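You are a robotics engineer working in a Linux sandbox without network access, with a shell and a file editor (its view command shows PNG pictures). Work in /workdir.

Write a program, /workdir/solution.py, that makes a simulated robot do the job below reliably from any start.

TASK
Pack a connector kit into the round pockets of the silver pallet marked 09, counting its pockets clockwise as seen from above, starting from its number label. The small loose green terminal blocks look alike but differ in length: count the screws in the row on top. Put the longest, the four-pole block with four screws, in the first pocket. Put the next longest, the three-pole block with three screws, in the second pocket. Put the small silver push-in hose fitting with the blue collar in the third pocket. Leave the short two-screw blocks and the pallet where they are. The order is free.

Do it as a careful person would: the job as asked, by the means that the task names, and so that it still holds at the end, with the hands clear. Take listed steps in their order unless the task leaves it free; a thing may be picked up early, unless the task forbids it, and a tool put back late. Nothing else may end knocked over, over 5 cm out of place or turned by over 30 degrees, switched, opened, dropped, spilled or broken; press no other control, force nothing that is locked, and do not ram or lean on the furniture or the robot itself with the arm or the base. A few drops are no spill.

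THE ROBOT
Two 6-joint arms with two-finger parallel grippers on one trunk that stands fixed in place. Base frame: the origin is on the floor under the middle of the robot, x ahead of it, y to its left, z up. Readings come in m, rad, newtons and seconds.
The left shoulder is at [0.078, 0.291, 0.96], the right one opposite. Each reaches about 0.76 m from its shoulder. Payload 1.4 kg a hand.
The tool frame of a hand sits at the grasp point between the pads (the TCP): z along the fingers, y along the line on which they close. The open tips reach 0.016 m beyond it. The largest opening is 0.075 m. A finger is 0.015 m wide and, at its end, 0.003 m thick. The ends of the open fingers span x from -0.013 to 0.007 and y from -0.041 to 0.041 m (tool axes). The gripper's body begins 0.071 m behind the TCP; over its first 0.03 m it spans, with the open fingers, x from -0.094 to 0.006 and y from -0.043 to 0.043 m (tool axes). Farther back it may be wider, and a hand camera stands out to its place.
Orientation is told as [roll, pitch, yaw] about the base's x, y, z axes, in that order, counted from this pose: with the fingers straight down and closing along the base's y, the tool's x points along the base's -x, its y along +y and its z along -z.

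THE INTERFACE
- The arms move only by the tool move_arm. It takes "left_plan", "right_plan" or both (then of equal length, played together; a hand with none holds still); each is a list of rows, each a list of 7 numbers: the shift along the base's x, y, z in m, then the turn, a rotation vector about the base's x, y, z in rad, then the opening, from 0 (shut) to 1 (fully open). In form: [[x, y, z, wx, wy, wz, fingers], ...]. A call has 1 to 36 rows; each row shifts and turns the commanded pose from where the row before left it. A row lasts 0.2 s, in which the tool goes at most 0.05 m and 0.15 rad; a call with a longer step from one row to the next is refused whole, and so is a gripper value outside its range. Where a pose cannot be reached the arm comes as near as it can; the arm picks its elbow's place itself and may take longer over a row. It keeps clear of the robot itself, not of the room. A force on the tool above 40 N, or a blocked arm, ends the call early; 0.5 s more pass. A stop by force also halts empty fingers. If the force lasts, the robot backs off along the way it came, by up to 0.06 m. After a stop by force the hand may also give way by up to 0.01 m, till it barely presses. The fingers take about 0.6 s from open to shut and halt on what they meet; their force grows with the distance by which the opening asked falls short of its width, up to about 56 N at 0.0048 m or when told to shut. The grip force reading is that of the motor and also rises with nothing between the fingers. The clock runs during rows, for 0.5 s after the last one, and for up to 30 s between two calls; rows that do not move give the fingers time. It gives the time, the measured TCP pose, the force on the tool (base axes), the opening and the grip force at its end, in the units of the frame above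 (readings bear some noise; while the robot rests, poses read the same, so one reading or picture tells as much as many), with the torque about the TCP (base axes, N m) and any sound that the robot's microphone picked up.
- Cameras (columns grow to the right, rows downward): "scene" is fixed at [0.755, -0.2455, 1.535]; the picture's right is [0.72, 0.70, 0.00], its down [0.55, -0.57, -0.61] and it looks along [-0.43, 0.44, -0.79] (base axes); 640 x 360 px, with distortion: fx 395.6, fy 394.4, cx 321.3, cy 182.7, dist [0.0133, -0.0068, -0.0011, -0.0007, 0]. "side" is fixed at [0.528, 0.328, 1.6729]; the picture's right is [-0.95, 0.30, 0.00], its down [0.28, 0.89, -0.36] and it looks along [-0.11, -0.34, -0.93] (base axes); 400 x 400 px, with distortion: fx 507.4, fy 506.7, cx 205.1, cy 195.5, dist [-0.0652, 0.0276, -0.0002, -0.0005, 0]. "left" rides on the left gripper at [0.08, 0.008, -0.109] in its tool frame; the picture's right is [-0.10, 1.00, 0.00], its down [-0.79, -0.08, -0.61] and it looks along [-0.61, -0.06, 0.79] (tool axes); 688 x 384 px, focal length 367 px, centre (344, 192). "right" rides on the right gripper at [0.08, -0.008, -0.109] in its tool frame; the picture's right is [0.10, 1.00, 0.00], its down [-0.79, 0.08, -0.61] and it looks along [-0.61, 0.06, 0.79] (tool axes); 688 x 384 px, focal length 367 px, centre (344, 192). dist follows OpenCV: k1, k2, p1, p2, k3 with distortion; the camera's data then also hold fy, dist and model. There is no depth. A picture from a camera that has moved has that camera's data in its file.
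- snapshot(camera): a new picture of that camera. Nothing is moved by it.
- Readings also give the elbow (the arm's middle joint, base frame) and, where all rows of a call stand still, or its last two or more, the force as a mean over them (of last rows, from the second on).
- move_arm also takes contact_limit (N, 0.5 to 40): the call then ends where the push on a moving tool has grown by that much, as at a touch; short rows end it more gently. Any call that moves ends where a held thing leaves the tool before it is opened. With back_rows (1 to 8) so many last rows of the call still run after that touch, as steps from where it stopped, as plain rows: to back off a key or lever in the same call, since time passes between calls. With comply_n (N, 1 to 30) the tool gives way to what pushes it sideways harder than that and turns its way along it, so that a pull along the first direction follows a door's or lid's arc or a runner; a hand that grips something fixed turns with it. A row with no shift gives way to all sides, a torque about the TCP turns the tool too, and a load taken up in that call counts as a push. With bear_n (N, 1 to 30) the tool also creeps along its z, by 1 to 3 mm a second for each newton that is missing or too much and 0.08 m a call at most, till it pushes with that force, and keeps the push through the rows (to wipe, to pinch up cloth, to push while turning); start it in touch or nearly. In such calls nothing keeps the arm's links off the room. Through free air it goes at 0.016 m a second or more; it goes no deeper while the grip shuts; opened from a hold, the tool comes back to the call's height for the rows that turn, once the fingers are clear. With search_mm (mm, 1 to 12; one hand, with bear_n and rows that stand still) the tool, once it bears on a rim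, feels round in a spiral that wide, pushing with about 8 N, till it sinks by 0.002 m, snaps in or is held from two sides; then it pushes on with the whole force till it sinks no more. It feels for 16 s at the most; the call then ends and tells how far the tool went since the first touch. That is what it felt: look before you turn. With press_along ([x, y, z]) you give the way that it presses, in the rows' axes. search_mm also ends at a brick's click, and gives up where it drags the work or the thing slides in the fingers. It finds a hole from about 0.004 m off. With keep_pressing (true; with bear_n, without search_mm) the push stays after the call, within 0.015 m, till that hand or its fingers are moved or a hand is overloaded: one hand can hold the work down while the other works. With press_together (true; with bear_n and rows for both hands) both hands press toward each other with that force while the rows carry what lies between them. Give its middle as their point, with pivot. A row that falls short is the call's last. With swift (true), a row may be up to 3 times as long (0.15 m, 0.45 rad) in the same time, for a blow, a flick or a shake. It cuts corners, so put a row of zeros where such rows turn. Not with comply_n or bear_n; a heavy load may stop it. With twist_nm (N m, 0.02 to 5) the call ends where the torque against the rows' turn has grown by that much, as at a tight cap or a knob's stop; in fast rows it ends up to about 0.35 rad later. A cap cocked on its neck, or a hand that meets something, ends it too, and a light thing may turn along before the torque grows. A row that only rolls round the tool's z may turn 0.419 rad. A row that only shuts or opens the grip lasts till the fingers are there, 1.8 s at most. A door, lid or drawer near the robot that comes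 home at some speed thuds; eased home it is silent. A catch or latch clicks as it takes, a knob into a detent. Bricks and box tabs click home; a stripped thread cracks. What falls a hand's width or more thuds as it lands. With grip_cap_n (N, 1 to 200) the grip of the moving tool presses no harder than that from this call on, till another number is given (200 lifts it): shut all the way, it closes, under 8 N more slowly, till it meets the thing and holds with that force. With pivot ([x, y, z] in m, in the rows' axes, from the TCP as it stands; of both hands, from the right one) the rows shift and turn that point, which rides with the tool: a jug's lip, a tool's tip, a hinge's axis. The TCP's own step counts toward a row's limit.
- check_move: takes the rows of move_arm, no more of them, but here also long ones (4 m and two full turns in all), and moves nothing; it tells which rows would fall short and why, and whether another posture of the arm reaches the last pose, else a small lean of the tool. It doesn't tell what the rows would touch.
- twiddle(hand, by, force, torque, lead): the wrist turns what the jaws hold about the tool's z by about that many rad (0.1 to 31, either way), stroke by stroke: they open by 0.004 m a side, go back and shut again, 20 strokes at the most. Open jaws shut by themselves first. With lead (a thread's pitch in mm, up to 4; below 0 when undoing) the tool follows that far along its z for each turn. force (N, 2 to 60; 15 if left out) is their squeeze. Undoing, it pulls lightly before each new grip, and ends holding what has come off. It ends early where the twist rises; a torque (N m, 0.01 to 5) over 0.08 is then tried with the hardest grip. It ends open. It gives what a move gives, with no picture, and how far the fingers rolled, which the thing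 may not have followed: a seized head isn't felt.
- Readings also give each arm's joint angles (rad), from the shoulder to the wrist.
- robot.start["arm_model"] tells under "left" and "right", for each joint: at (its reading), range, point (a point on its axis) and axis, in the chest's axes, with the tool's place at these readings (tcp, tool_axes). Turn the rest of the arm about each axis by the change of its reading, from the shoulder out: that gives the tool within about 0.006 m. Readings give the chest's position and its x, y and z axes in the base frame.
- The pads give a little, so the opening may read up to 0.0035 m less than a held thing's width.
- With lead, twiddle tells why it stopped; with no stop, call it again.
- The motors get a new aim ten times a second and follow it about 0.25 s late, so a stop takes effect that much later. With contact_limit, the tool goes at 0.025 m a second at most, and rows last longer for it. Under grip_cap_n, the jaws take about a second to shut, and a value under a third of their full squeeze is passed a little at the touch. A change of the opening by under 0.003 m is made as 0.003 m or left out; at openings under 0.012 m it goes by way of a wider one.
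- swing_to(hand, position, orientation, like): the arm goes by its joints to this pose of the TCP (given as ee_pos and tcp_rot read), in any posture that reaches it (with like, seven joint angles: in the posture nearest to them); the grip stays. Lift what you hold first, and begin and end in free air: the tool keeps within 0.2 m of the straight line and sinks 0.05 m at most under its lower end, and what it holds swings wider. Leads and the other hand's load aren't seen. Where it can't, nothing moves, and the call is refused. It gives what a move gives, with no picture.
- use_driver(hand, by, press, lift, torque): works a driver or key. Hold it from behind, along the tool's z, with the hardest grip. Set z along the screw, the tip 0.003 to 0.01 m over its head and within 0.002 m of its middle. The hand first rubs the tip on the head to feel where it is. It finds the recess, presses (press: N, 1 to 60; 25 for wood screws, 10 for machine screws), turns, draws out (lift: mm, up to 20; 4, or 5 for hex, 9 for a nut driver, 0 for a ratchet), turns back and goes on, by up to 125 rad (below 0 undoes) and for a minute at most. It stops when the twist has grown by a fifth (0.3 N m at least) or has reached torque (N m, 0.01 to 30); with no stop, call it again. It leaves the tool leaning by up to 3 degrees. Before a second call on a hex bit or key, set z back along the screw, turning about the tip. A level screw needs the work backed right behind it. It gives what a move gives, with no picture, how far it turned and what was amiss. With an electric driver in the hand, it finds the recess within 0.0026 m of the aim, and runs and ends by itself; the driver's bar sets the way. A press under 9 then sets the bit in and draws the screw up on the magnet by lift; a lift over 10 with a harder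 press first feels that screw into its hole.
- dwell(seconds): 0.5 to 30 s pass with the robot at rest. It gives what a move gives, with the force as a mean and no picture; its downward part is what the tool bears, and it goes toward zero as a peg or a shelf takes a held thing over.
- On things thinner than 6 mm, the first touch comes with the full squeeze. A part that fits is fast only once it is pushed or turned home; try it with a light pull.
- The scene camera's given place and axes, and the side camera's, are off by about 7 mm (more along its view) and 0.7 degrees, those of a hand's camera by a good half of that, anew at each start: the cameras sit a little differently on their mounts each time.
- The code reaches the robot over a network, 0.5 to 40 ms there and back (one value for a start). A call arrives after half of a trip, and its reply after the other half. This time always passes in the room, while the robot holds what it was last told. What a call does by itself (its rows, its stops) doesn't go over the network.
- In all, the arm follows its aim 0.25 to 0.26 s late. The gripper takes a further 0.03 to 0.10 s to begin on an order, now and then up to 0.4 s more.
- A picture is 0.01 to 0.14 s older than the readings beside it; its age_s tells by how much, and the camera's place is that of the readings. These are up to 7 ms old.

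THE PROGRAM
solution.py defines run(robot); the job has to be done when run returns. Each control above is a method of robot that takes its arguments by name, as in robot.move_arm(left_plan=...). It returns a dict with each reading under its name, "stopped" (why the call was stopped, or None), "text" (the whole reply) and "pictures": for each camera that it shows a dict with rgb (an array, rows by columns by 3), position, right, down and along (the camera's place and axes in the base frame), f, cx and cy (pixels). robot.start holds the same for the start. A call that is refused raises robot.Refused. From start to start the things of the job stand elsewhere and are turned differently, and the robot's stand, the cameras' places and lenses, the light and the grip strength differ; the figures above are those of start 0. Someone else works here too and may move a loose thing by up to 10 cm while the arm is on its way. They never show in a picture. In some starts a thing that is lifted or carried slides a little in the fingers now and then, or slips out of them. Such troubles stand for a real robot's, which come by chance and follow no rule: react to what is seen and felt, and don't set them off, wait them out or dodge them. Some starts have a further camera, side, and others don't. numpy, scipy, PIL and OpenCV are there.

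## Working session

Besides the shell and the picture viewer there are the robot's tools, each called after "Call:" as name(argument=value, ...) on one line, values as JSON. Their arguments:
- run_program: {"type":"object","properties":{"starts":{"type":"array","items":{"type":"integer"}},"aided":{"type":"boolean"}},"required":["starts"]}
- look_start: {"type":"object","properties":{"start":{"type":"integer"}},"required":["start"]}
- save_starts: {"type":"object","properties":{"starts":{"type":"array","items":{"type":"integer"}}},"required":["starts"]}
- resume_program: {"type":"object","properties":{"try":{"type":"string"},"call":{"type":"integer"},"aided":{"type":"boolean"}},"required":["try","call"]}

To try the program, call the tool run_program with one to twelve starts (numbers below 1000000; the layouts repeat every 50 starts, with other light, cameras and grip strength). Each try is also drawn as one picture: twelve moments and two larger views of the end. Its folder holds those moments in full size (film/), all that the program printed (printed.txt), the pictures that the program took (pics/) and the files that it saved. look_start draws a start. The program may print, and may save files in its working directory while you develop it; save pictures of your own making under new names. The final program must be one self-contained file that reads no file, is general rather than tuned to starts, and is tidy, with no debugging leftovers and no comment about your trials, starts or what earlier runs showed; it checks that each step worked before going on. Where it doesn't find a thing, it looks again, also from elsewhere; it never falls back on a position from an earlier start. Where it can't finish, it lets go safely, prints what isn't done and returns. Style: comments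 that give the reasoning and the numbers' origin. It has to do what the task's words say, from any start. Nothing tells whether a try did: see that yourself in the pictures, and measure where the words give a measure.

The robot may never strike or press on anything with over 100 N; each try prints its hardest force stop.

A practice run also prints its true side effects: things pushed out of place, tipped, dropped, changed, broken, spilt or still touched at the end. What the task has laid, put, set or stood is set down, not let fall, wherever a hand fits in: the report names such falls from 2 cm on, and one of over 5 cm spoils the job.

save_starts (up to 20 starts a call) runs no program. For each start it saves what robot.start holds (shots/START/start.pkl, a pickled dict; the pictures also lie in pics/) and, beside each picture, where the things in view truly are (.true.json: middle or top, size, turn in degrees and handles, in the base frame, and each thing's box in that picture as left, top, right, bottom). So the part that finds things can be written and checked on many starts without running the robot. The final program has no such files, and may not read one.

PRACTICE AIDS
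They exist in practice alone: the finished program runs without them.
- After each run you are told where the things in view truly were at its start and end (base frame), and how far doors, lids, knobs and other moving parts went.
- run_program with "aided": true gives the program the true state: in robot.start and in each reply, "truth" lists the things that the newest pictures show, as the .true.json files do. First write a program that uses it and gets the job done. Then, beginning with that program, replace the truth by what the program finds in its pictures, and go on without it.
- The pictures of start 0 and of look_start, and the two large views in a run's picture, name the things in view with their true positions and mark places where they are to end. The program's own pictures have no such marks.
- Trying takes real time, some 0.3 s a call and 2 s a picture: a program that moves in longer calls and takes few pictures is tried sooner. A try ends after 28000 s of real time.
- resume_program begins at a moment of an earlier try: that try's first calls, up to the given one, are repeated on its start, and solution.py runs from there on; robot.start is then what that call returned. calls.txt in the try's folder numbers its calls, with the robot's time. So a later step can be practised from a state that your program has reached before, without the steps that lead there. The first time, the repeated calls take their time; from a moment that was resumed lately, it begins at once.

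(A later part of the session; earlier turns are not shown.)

Call:
run_program(starts=[1,2,17,25,15,8,10,11,12,13,16,18], aided=true)

```text
start 1: the program ran to its end; ended at 312 s after 176 calls; force stops 0; side effects: none; picture: runs/014_start1/film.png
truly, at the start (base frame, m): four-pole terminal block middle [0.686, -0.06, 0.787], turned -90.0 degrees; front right pocket of pallet nine top [0.685, 0.177, 0.811], turned 12.0 degrees; three-pole terminal block middle [0.596, -0.04, 0.787], turned -90.0 degrees; front left pocket of pallet nine top [0.617, 0.162, 0.811], turned 12.0 degrees; push-in fitting middle [0.577, -0.267, 0.79], turned 123.0 degrees; rear left pocket of pallet nine top [0.593, 0.279, 0.811], turned 12.0 degrees; conveyor pallet middle [0.642, 0.221, 0.797], turned 12.0 degrees; two-pole terminal block middle [0.676, -0.13, 0.787], turned -90.0 degrees
truly, at the end (base frame, m): four-pole terminal block middle [0.684, 0.178, 0.818], turned -101.0 degrees; front right pocket of pallet nine top [0.685, 0.177, 0.811], turned 12.0 degrees; three-pole terminal block middle [0.615, 0.164, 0.818], turned -104.0 degrees; front left pocket of pallet nine top [0.617, 0.162, 0.811], turned 12.0 degrees; push-in fitting middle [0.593, 0.279, 0.821], turned 163.0 degrees; rear left pocket of pallet nine top [0.593, 0.279, 0.811], turned 12.0 degrees; conveyor pallet middle [0.642, 0.221, 0.797], turned 12.0 degrees
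Setback: the four-pole block is not where it was.
The kit is packed.
VERDICT four 1.3/818 thre 2.3/818 push 1.0/821
t=311.8 calls=175 pics=49 cpu=13

start 2: the program ran to its end; ended at 203 s after 111 calls; force stops 0; side effects: none; picture: runs/014_start2/film.png
truly, at the start (base frame, m): four-pole terminal block middle [0.686, -0.11, 0.787], turned -90.0 degrees; front right pocket of pallet nine top [0.579, -0.01, 0.811], turned -50.0 degrees; three-pole terminal block middle [0.596, -0.09, 0.787], turned -90.0 degrees; front left pocket of pallet nine top [0.534, 0.044, 0.811], turned -50.0 degrees; push-in fitting middle [0.683, -0.227, 0.79], turned -75.0 degrees; rear left pocket of pallet nine top [0.625, 0.12, 0.811], turned -50.0 degrees; conveyor pallet middle [0.598, 0.049, 0.797], turned -50.0 degrees; two-pole terminal block middle [0.676, -0.18, 0.787], turned -90.0 degrees
truly, at the end (base frame, m): four-pole terminal block middle [0.739, -0.051, 0.787], turned -87.0 degrees; front right pocket of pallet nine top [0.579, -0.01, 0.811], turned -50.0 degrees; three-pole terminal block middle [0.531, 0.042, 0.818], turned -53.0 degrees; front left pocket of pallet nine top [0.534, 0.044, 0.811], turned -50.0 degrees; push-in fitting middle [0.629, 0.119, 0.821], turned -44.0 degrees; rear left pocket of pallet nine top [0.625, 0.12, 0.811], turned -50.0 degrees; conveyor pallet middle [0.598, 0.049, 0.797], turned -50.0 degrees
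Not done, as no arm has a clear way to what is left. Not packed: four-pole block.
VERDICT four 165.0/787 thre 4.0/818 push 3.8/821
t=203.1 calls=110 pics=32 cpu=15

start 17: the program ran to its end; ended at 254 s after 136 calls; force stops 0; side effects: none; picture: runs/014_start17/film.png
truly, at the start (base frame, m): four-pole terminal block middle [0.686, -0.06, 0.787], turned -90.0 degrees; front right pocket of pallet nine top [0.653, 0.244, 0.811], turned 180.0 degrees; three-pole terminal block middle [0.596, -0.04, 0.787], turned -90.0 degrees; front left pocket of pallet nine top [0.723, 0.244, 0.811], turned 180.0 degrees; push-in fitting middle [0.577, -0.168, 0.79], turned 153.0 degrees; rear left pocket of pallet nine top [0.723, 0.125, 0.811], turned 180.0 degrees; conveyor pallet middle [0.686, 0.192, 0.797], turned 180.0 degrees
truly, at the end (base frame, m): four-pole terminal block middle [0.65, 0.245, 0.818], turned -94.0 degrees; front right pocket of pallet nine top [0.653, 0.244, 0.811], turned 180.0 degrees; three-pole terminal block middle [0.72, 0.244, 0.818], turned -95.0 degrees; front left pocket of pallet nine top [0.723, 0.244, 0.811], turned 180.0 degrees; push-in fitting middle [0.724, 0.126, 0.821], turned -166.0 degrees; rear left pocket of pallet nine top [0.723, 0.125, 0.811], turned 180.0 degrees; conveyor pallet middle [0.686, 0.192, 0.797], turned 180.0 degrees
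The kit is packed.
VERDICT four 3.4/818 thre 2.8/818 push 1.3/821
t=253.8 calls=135 pics=38 cpu=13

start 25: the program ran to its end; ended at 282 s after 157 calls; force stops 0; side effects: none; picture: runs/014_start25/film.png
truly, at the start (base frame, m): four-pole terminal block middle [0.686, -0.06, 0.787], turned -90.0 degrees; front right pocket of pallet nine top [0.709, 0.113, 0.811], turned 6.0 degrees; three-pole terminal block middle [0.596, -0.04, 0.787], turned -90.0 degrees; front left pocket of pallet nine top [0.64, 0.105, 0.811], turned 6.0 degrees; push-in fitting middle [0.643, -0.051, 0.79], turned 99.0 degrees; rear left pocket of pallet nine top [0.627, 0.223, 0.811], turned 6.0 degrees; conveyor pallet middle [0.671, 0.161, 0.797], turned 6.0 degrees
truly, at the end (base frame, m): four-pole terminal block middle [0.705, 0.116, 0.818], turned -106.0 degrees; front right pocket of pallet nine top [0.709, 0.113, 0.811], turned 6.0 degrees; three-pole terminal block middle [0.636, 0.107, 0.818], turned -107.0 degrees; front left pocket of pallet nine top [0.64, 0.105, 0.811], turned 6.0 degrees; push-in fitting middle [0.627, 0.224, 0.821], turned 108.0 degrees; rear left pocket of pallet nine top [0.627, 0.223, 0.811], turned 6.0 degrees; conveyor pallet middle [0.671, 0.161, 0.797], turned 6.0 degrees
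The kit is packed.
VERDICT four 5.2/818 thre 4.1/818 push 0.8/821
t=282.1 calls=156 pics=42 cpu=15

start 15: the program ran to its end; ended at 249 s after 138 calls; force stops 0; side effects: none; picture: runs/014_start15/film.png
truly, at the start (base frame, m): four-pole terminal block middle [0.686, -0.01, 0.787], turned -90.0 degrees; front right pocket of pallet nine top [0.65, 0.215, 0.811], turned 71.0 degrees; three-pole terminal block middle [0.596, 0.01, 0.787], turned -90.0 degrees; front left pocket of pallet nine top [0.627, 0.149, 0.811], turned 71.0 degrees; push-in fitting middle [0.676, -0.106, 0.79], turned -175.0 degrees; rear left pocket of pallet nine top [0.514, 0.187, 0.811], turned 71.0 degrees; conveyor pallet middle [0.59, 0.2, 0.797], turned 71.0 degrees
truly, at the end (base frame, m): four-pole terminal block middle [0.646, 0.216, 0.818], turned -98.0 degrees; front right pocket of pallet nine top [0.65, 0.215, 0.811], turned 71.0 degrees; three-pole terminal block middle [0.623, 0.151, 0.818], turned -104.0 degrees; front left pocket of pallet nine top [0.627, 0.149, 0.811], turned 71.0 degrees; push-in fitting middle [0.513, 0.187, 0.821], turned -166.0 degrees; rear left pocket of pallet nine top [0.514, 0.187, 0.811], turned 71.0 degrees; conveyor pallet middle [0.59, 0.2, 0.797], turned 71.0 degrees
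The kit is packed.
VERDICT four 4.2/818 thre 4.9/818 push 2.1/821
t=249.4 calls=137 pics=38 cpu=11

start 8: the program ran to its end; ended at 239 s after 137 calls; force stops 0; side effects: none; picture: runs/014_start8/film.png
truly, at the start (base frame, m): four-pole terminal block middle [0.636, -0.01, 0.787], turned -90.0 degrees; front right pocket of pallet nine top [0.55, 0.262, 0.811], turned -174.0 degrees; three-pole terminal block middle [0.546, 0.01, 0.787], turned -90.0 degrees; front left pocket of pallet nine top [0.62, 0.269, 0.811], turned -174.0 degrees; push-in fitting middle [0.594, -0.187, 0.79], turned -25.0 degrees; rear left pocket of pallet nine top [0.632, 0.15, 0.811], turned -174.0 degrees; conveyor pallet middle [0.588, 0.213, 0.797], turned -174.0 degrees
truly, at the end (base frame, m): four-pole terminal block middle [0.545, 0.262, 0.818], turned -95.0 degrees; front right pocket of pallet nine top [0.55, 0.262, 0.811], turned -174.0 degrees; three-pole terminal block middle [0.614, 0.269, 0.818], turned -93.0 degrees; front left pocket of pallet nine top [0.62, 0.269, 0.811], turned -174.0 degrees; push-in fitting middle [0.629, 0.151, 0.821], turned -21.0 degrees; rear left pocket of pallet nine top [0.632, 0.15, 0.811], turned -174.0 degrees; conveyor pallet middle [0.588, 0.213, 0.797], turned -174.0 degrees
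The kit is packed.
VERDICT four 5.0/818 thre 5.2/818 push 2.6/821
t=238.5 calls=136 pics=39 cpu=10

start 10: the program ran to its end; ended at 204 s after 109 calls; force stops 0; side effects: none; picture: runs/014_start10/film.png
truly, at the start (base frame, m): four-pole terminal block middle [0.636, -0.06, 0.787], turned -90.0 degrees; front right pocket of pallet nine top [0.58, 0.133, 0.811], turned 110.0 degrees; three-pole terminal block middle [0.546, -0.04, 0.787], turned -90.0 degrees; front left pocket of pallet nine top [0.604, 0.067, 0.811], turned 110.0 degrees; push-in fitting middle [0.518, -0.088, 0.79], turned 61.0 degrees; rear left pocket of pallet nine top [0.492, 0.027, 0.811], turned 110.0 degrees; conveyor pallet middle [0.542, 0.084, 0.797], turned 110.0 degrees; two-pole terminal block middle [0.626, -0.13, 0.787], turned -90.0 degrees
truly, at the end (base frame, m): four-pole terminal block middle [0.578, 0.131, 0.818], turned -51.0 degrees; front right pocket of pallet nine top [0.58, 0.133, 0.811], turned 110.0 degrees; three-pole terminal block middle [0.6, 0.071, 0.818], turned -111.0 degrees; front left pocket of pallet nine top [0.604, 0.067, 0.811], turned 110.0 degrees; push-in fitting middle [0.494, 0.029, 0.821], turned 71.0 degrees; rear left pocket of pallet nine top [0.492, 0.027, 0.811], turned 110.0 degrees; conveyor pallet middle [0.542, 0.084, 0.797], turned 110.0 degrees
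The kit is packed.
VERDICT four 2.2/818 thre 5.1/818 push 3.0/821
t=204.4 calls=108 pics=32 cpu=9

start 11: the program ran to its end; ended at 260 s after 136 calls; force stops 0; side effects: none; picture: runs/014_start11/film.png
truly, at the start (base frame, m): four-pole terminal block middle [0.636, -0.06, 0.787], turned -90.0 degrees; front right pocket of pallet nine top [0.566, 0.193, 0.811], turned 114.0 degrees; three-pole terminal block middle [0.546, -0.04, 0.787], turned -90.0 degrees; front left pocket of pallet nine top [0.594, 0.129, 0.811], turned 114.0 degrees; push-in fitting middle [0.549, -0.16, 0.79], turned -108.0 degrees; rear left pocket of pallet nine top [0.485, 0.081, 0.811], turned 114.0 degrees; conveyor pallet middle [0.531, 0.142, 0.797], turned 114.0 degrees
truly, at the end (base frame, m): four-pole terminal block middle [0.565, 0.194, 0.818], turned -103.0 degrees; front right pocket of pallet nine top [0.566, 0.193, 0.811], turned 114.0 degrees; three-pole terminal block middle [0.593, 0.13, 0.818], turned -107.0 degrees; front left pocket of pallet nine top [0.594, 0.129, 0.811], turned 114.0 degrees; push-in fitting middle [0.484, 0.083, 0.821], turned -82.0 degrees; rear left pocket of pallet nine top [0.485, 0.081, 0.811], turned 114.0 degrees; conveyor pallet middle [0.531, 0.142, 0.797], turned 114.0 degrees
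The kit is packed.
VERDICT four 0.9/818 thre 0.6/818 push 2.1/821
t=260.0 calls=135 pics=37 cpu=9

start 12: the program ran to its end; ended at 224 s after 119 calls; force stops 0; side effects: none; picture: runs/014_start12/film.png
truly, at the start (base frame, m): four-pole terminal block middle [0.686, -0.06, 0.787], turned -90.0 degrees; front right pocket of pallet nine top [0.57, 0.143, 0.811], turned -84.0 degrees; three-pole terminal block middle [0.596, -0.04, 0.787], turned -90.0 degrees; front left pocket of pallet nine top [0.563, 0.213, 0.811], turned -84.0 degrees; push-in fitting middle [0.482, -0.11, 0.79], turned 89.0 degrees; rear left pocket of pallet nine top [0.682, 0.225, 0.811], turned -84.0 degrees; conveyor pallet middle [0.619, 0.181, 0.797], turned -84.0 degrees; two-pole terminal block middle [0.676, -0.13, 0.787], turned -90.0 degrees
truly, at the end (base frame, m): four-pole terminal block middle [0.568, 0.138, 0.818], turned -49.0 degrees; front right pocket of pallet nine top [0.57, 0.143, 0.811], turned -84.0 degrees; three-pole terminal block middle [0.563, 0.213, 0.818], turned -100.0 degrees; front left pocket of pallet nine top [0.563, 0.213, 0.811], turned -84.0 degrees; push-in fitting middle [0.684, 0.225, 0.821], turned 135.0 degrees; rear left pocket of pallet nine top [0.682, 0.225, 0.811], turned -84.0 degrees; conveyor pallet middle [0.619, 0.181, 0.797], turned -84.0 degrees
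The kit is packed.
VERDICT four 5.7/818 thre 1.0/818 push 2.7/821
t=224.1 calls=118 pics=35 cpu=10

start 13: the program ran to its end; ended at 305 s after 164 calls; force stops 0; side effects: none; picture: runs/014_start13/film.png
truly, at the start (base frame, m): four-pole terminal block middle [0.686, -0.06, 0.787], turned -90.0 degrees; front right pocket of pallet nine top [0.681, 0.271, 0.811], turned 104.0 degrees; three-pole terminal block middle [0.596, -0.04, 0.787], turned -90.0 degrees; front left pocket of pallet nine top [0.698, 0.203, 0.811], turned 104.0 degrees; push-in fitting middle [0.575, -0.248, 0.79], turned 125.0 degrees; rear left pocket of pallet nine top [0.583, 0.175, 0.811], turned 104.0 degrees; conveyor pallet middle [0.639, 0.227, 0.797], turned 104.0 degrees
truly, at the end (base frame, m): four-pole terminal block middle [0.678, 0.271, 0.818], turned -92.0 degrees; front right pocket of pallet nine top [0.681, 0.271, 0.811], turned 104.0 degrees; three-pole terminal block middle [0.688, 0.206, 0.818], turned -98.0 degrees; front left pocket of pallet nine top [0.698, 0.203, 0.811], turned 104.0 degrees; push-in fitting middle [0.583, 0.175, 0.821], turned 134.0 degrees; rear left pocket of pallet nine top [0.583, 0.175, 0.811], turned 104.0 degrees; conveyor pallet middle [0.639, 0.227, 0.797], turned 104.0 degrees
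The kit is packed.
VERDICT four 3.4/818 thre 10.5/818 push 0.4/821
t=305.1 calls=163 pics=44 cpu=12

start 16: the program ran to its end; ended at 188 s after 110 calls; force stops 0; side effects: none; picture: runs/014_start16/film.png
truly, at the start (base frame, m): four-pole terminal block middle [0.636, -0.11, 0.787], turned -90.0 degrees; front right pocket of pallet nine top [0.66, 0.021, 0.811], turned 12.0 degrees; three-pole terminal block middle [0.546, -0.09, 0.787], turned -90.0 degrees; front left pocket of pallet nine top [0.591, 0.006, 0.811], turned 12.0 degrees; push-in fitting middle [0.441, -0.112, 0.79], turned -100.0 degrees; rear left pocket of pallet nine top [0.566, 0.123, 0.811], turned 12.0 degrees; conveyor pallet middle [0.616, 0.065, 0.797], turned 12.0 degrees; two-pole terminal block middle [0.626, -0.18, 0.787], turned -90.0 degrees
truly, at the end (base frame, m): four-pole terminal block middle [0.655, 0.022, 0.818], turned -60.0 degrees; front right pocket of pallet nine top [0.66, 0.021, 0.811], turned 12.0 degrees; three-pole terminal block middle [0.588, 0.006, 0.818], turned -59.0 degrees; front left pocket of pallet nine top [0.591, 0.006, 0.811], turned 12.0 degrees; push-in fitting middle [0.565, 0.124, 0.821], turned -50.0 degrees; rear left pocket of pallet nine top [0.566, 0.123, 0.811], turned 12.0 degrees; conveyor pallet middle [0.616, 0.065, 0.797], turned 12.0 degrees
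The kit is packed.
VERDICT four 4.0/818 thre 2.9/818 push 2.0/821
t=187.8 calls=109 pics=33 cpu=10

start 18: the program ran to its end; ended at 215 s after 114 calls; force stops 0; side effects: none; picture: runs/014_start18/film.png
truly, at the start (base frame, m): four-pole terminal block middle [0.636, -0.06, 0.787], turned -90.0 degrees; front right pocket of pallet nine top [0.476, 0.19, 0.811], turned -169.0 degrees; three-pole terminal block middle [0.546, -0.04, 0.787], turned -90.0 degrees; front left pocket of pallet nine top [0.544, 0.203, 0.811], turned -169.0 degrees; push-in fitting middle [0.551, -0.168, 0.79], turned 178.0 degrees; rear left pocket of pallet nine top [0.566, 0.086, 0.811], turned -169.0 degrees; conveyor pallet middle [0.518, 0.145, 0.797], turned -169.0 degrees; two-pole terminal block middle [0.626, -0.13, 0.787], turned -90.0 degrees
truly, at the end (base frame, m): four-pole terminal block middle [0.474, 0.188, 0.818], turned -40.0 degrees; front right pocket of pallet nine top [0.476, 0.19, 0.811], turned -169.0 degrees; three-pole terminal block middle [0.54, 0.204, 0.818], turned -103.0 degrees; front left pocket of pallet nine top [0.544, 0.203, 0.811], turned -169.0 degrees; push-in fitting middle [0.57, 0.089, 0.821], turned -160.0 degrees; rear left pocket of pallet nine top [0.566, 0.086, 0.811], turned -169.0 degrees; conveyor pallet middle [0.518, 0.145, 0.797], turned -169.0 degrees
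The kit is packed.
VERDICT four 2.5/818 thre 4.3/818 push 3.9/821
t=214.5 calls=113 pics=33 cpu=8
```

```bash
cd /workdir && grep -n "SNAP\|PLAN\|seen" runs/014_start2/log.txt | cut -c1-230 | tail -22; echo; grep -n -A26 "PLAN.*thr.*\['" runs/014_start13/log.txt | cut -c1-170 | tail -32; grep -n "pocket" runs/014_start13/log.txt
```

```text
127: 149.8  seen fou(725,-57,0°,0,d27) | kept thr(584,-96,0°,0,d26) two(662,-185,0°,0,d21)
130: 152.1 SNAP 83 right four[739. -51. 787.] thre[596. -90. 787.] push[629. 119. 821.] conv[598.  49. 797.]
133: 152.1 PLAN 0.012 0.009 fou(727,-56,2°,0,d27) ['right'] None
134: 152.1 PLAN 0.004 0.009 fou(727,-56,2°,0,d27) ['right'] None
135: 152.1 PLAN 0.004 0.005 fou(727,-56,2°,0,d27) ['right'] None
136: 152.1 PLAN 0.012 0.009 fou(727,-56,2°,0,d27) ('left', 'right') None
137: 152.1 PLAN 0.004 0.009 fou(727,-56,2°,0,d27) ('left', 'right') None
138: 152.1 PLAN 0.004 0.005 fou(727,-56,2°,0,d27) ('left', 'right') None
139: 152.1 PLAN 0.012 0.009 thr(584,-96,0°,0,d26) ('left', 'right') ('right', 'cost 3.2 pitch 26 twist 0', array([518.6,  38.5, 811. ]))
141: 158.4 SNAP 85 right four[739. -51. 787.] thre[596. -90. 787.] push[629. 119. 821.] conv[598.  49. 797.]
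143: 158.4  seen thr(583,-94,0°,0,d22) two(664,-185,0°,0,d30) fit?(771,-248,5°,0,d40) | kept fou(727,-56,2°,0,d27)
146: 161.4 SNAP 87 right four[739. -51. 787.] thre[596. -90. 787.] push[629. 119. 821.] conv[598.  49. 797.]
149: 161.4 PLAN 0.012 0.009 thr(582,-94,-1°,0,d22) ['right'] ('right', 'cost 3.2 pitch 26 twist 0', array([518.7,  38.6, 811. ]))
152: 167.1 SNAP 90 right four[739. -51. 787.] thre[596. -90. 787.] push[629. 119. 821.] conv[598.  49. 797.]
155: 168.8 SNAP 92 right four[739. -51. 787.] thre[596. -90. 787.] push[629. 119. 821.] conv[598.  49. 797.]
158: 170.2 SNAP 94 right four[739. -51. 787.] thre[596. -90. 787.] push[629. 119. 821.] conv[598.  49. 797.]
165: 181.7 SNAP 100 right four[739. -51. 787.] thre[532.  42. 837.] push[629. 119. 821.] conv[598.  49. 797.]
174: 193.5 SNAP 109 right four[739. -51. 787.] thre[531.  42. 818.] push[629. 119. 821.] conv[598.  49. 797.]
177: 193.5  seen | kept fou(727,-56,2°,0,d27) two(664,-185,0°,0,d30) fit?(771,-248,5°,0,d40)
178: 193.5 PLAN 0.012 0.009 fou(727,-56,2°,0,d27) ('left', 'right') None
179: 193.5 PLAN 0.004 0.009 fou(727,-56,2°,0,d27) ('left', 'right') None
180: 193.5 PLAN 0.004 0.005 fou(727,-56,2°,0,d27) ('left', 'right') None

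56:  66.0 PLAN 0.012 0.009 thr(604,-49,-0°,0,d25) ['left'] ('left', 'cost 6.2 pitch 46 twist -5', array([707.5, 195.1, 811. ]))
57-  69.7 l gap 34.8 -> 35.0 z 841.2
58-  72.8 l to [598.  -48.8 828.7  -5.4  46. ] err [-0.  -0.3  1.5 -0.2 -0. ]
59-  72.8 SNAP 35 left four[686. -60. 787.] thre[596. -40. 787.] push[ 575. -248.  790.] conv[639. 227. 797.]
60-  72.8  part True s=1.7 e=0.23 n=24 bias=-1.0 thr(605,-50,-0°,0,d25) rel [ 6.3  0.8 50.1]
61-  74.6 l   app [598.7 -49.3 816.7] err [-0.5 -0.7  2.5]
62-  74.6 SNAP 37 left four[686. -60. 787.] thre[596. -40. 787.] push[ 575. -248.  790.] conv[639. 227. 797.]
63-  74.6  part True s=1.6 e=0.25 n=24 bias=-1.1 thr(606,-50,0°,0,d25) rel [ 6.4  1.  39.5]
64-  76.2 l   app [599.2 -49.5 807.7] err [ 0.3 -1.5  2.5]
65-  76.2 SNAP 39 left four[686. -60. 787.] thre[596. -40. 787.] push[ 575. -248.  790.] conv[639. 227. 797.]
66-  76.2  part True s=1.6 e=0.17 n=24 bias=-1.1 thr(606,-50,-0°,0,d25) rel [ 5.5  1.9 30.2]
67-  77.8 l   app [599.8 -49.7 801.7] err [-0.4 -1.2 -0.9]
68-  78.9 l   LOW [599.8 -49.7 800.7] err [-0.4 -1.2  0.1] [-0.4  0.1]
69-  81.0 l gap 0.0 -> 14.3 z 798.5
70-  82.8 l to [598.6 -50.  812.5  -5.6  46.1] err [-0.8 -0.2 -2.7 -0.1 -0.4]
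71-  87.9 l to [700.7 196.2 849.8  -9.2  46. ] err [ 0.2  0.2  1.4  0.1 -0.2]
72-  87.9 SNAP 45 left four[686. -60. 787.] thre[694. 205. 842.] push[ 575. -248.  790.] conv[639. 227. 797.]
73-  87.9  pallet True 53/58 s=2.3 [642.5 214.9 103.2]
74-  89.7 l   app [701.3 195.6 841.8] err [0.5 1.3 3.9]
75-  91.2 l   app [701.3 195.6 835.8] err [-0.4  1.3 -1.1]
76-  92.5 l   app [701.3 195.6 830.8] err [-0.3  1.3  0.4]
77-  93.7 l   LOW [701.3 195.6 831.8] err [-0.3  1.3 -0.5] [ 0.  -0.4]
78-  95.0 l gap 24.8 -> 24.5 z 829.5
79-  97.5 l to [701.3 196.9 857.5  -9.2  45.9] err [-0.7 -0.2 -2.8 -0.2 -0.2]
80-  99.2 l to [652.5 195.4 882.6  -9.2  39. ] err [-4.6  0.4 -5.   0.1 -1.1]
81- 101.4 SNAP 54 left four[686. -60. 787.] thre[688. 206. 818.] push[ 575. -248.  790.] conv[639. 227. 797.]
82- 101.4  pallet True 39/39 s=0.5 [642.5 214.8 103.2]
83: 101.4  pocket three-pole block 6.1
156: 199.0  pocket four-pole block 1.1
228: 294.8  pocket fitting 1.3
233: 296.9  pocket three-pole block 8.5
234: 296.9  pocket four-pole block None
235: 296.9  pocket fitting 0.8
239: 299.2  pocket four-pole block 0.9
```

View /workdir/runs/014_start2/film.png

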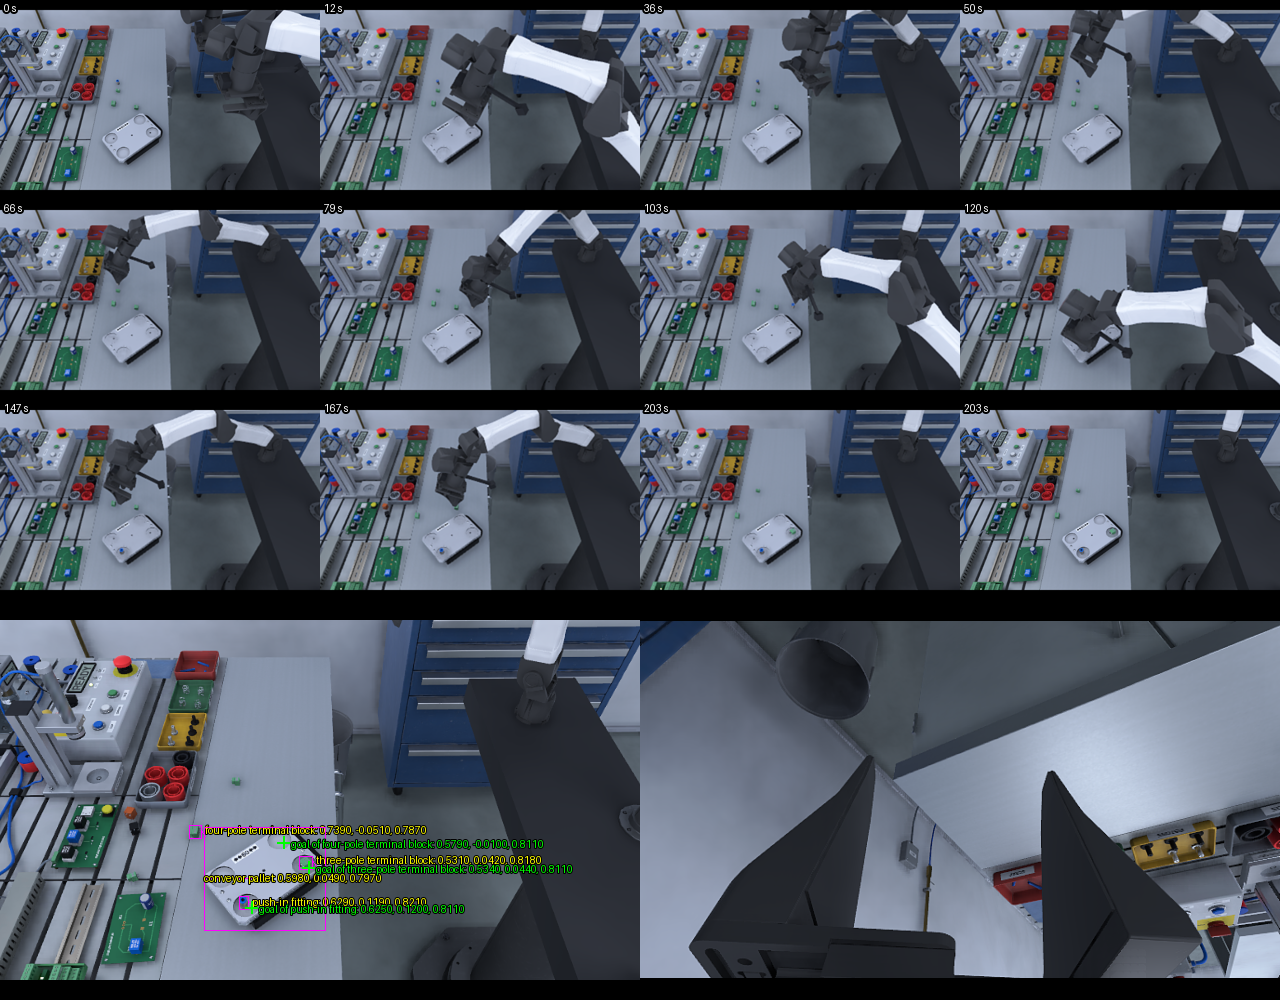

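```bash
cd /workdir && grep -n "tool_axes\|0, 0\]\|0.25, 0.25\|0.2, 0.2\|pitch\]" src/[a-h]*.py | cut -c1-190
```

```text
src/a_geom.py:55:def tool_axes(yaw, pitch):
src/a_geom.py:83:    axes = wrist @ turn([-q[4], 0, 0]) @ rot_z(q[5])
src/a_geom.py:103:    rest = (rot_y(lean) @ turn([-yaw, 0, 0])).T @ local
src/a_geom.py:104:    return np.array([base, shoulder, elbow, lean - shoulder - elbow, yaw, np.arctan2(rest[1, 0], rest[0, 0])])
src/d_vision.py:244:    axis = np.array([1.0, 0, 0]) if part.shape.fallen else UP
src/e_arm.py:4:# A pose is (x, y, z, yaw, pitch) of the true hand; see tool_axes().
src/e_arm.py:20:    return pose + [0, 0, height, 0, 0]
src/e_arm.py:50:        return self.reading - [self.play, 0, 0, 0, 0, 0]
src/e_arm.py:64:        q = inverse(self.hand, pose[:3], tool_axes(*pose[3:]), JOINT_LOW[2] + self.offsets[2])
src/e_arm.py:69:        pose = pose + np.r_[rot_z(heading(self.hand, pose)) @ [spare, 0, 0], 0, 0]
src/e_arm.py:71:        return np.linalg.norm(point - pose[:3]) < 1e-4 and np.allclose(axes, tool_axes(*pose[3:]), atol=1e-3)
src/e_arm.py:111:        lengths = np.linalg.norm(np.diff(poses, axis=0) * [1, 1, 1, 0.25, 0.25], axis=1)
src/f_world.py:124:        axes = tool_axes(*pose[3:])
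src/f_world.py:135:        poses = np.linspace(start, goal, int(np.linalg.norm((goal - start) * [1, 1, 1, 0.2, 0.2]) / 0.008) + 2)
src/g_plan.py:30:        return np.r_[place + rot_z(yaw) @ [-self.ahead, 0, self.height], yaw, self.pitch]
src/g_plan.py:67:                axes = tool_axes(0, pitch)
src/h_job.py:62:            pose = np.r_[point - tool_axes(yaw, pitch) @ (MOUNT[hand][0] + away * SIGHT), yaw, pitch]
src/h_job.py:236:        part.pose = np.r_[place_points(np.array([grip.ahead, 0, 0]), pose[[0, 1, 3]])[:2], pose[3] - grip.twist]
```

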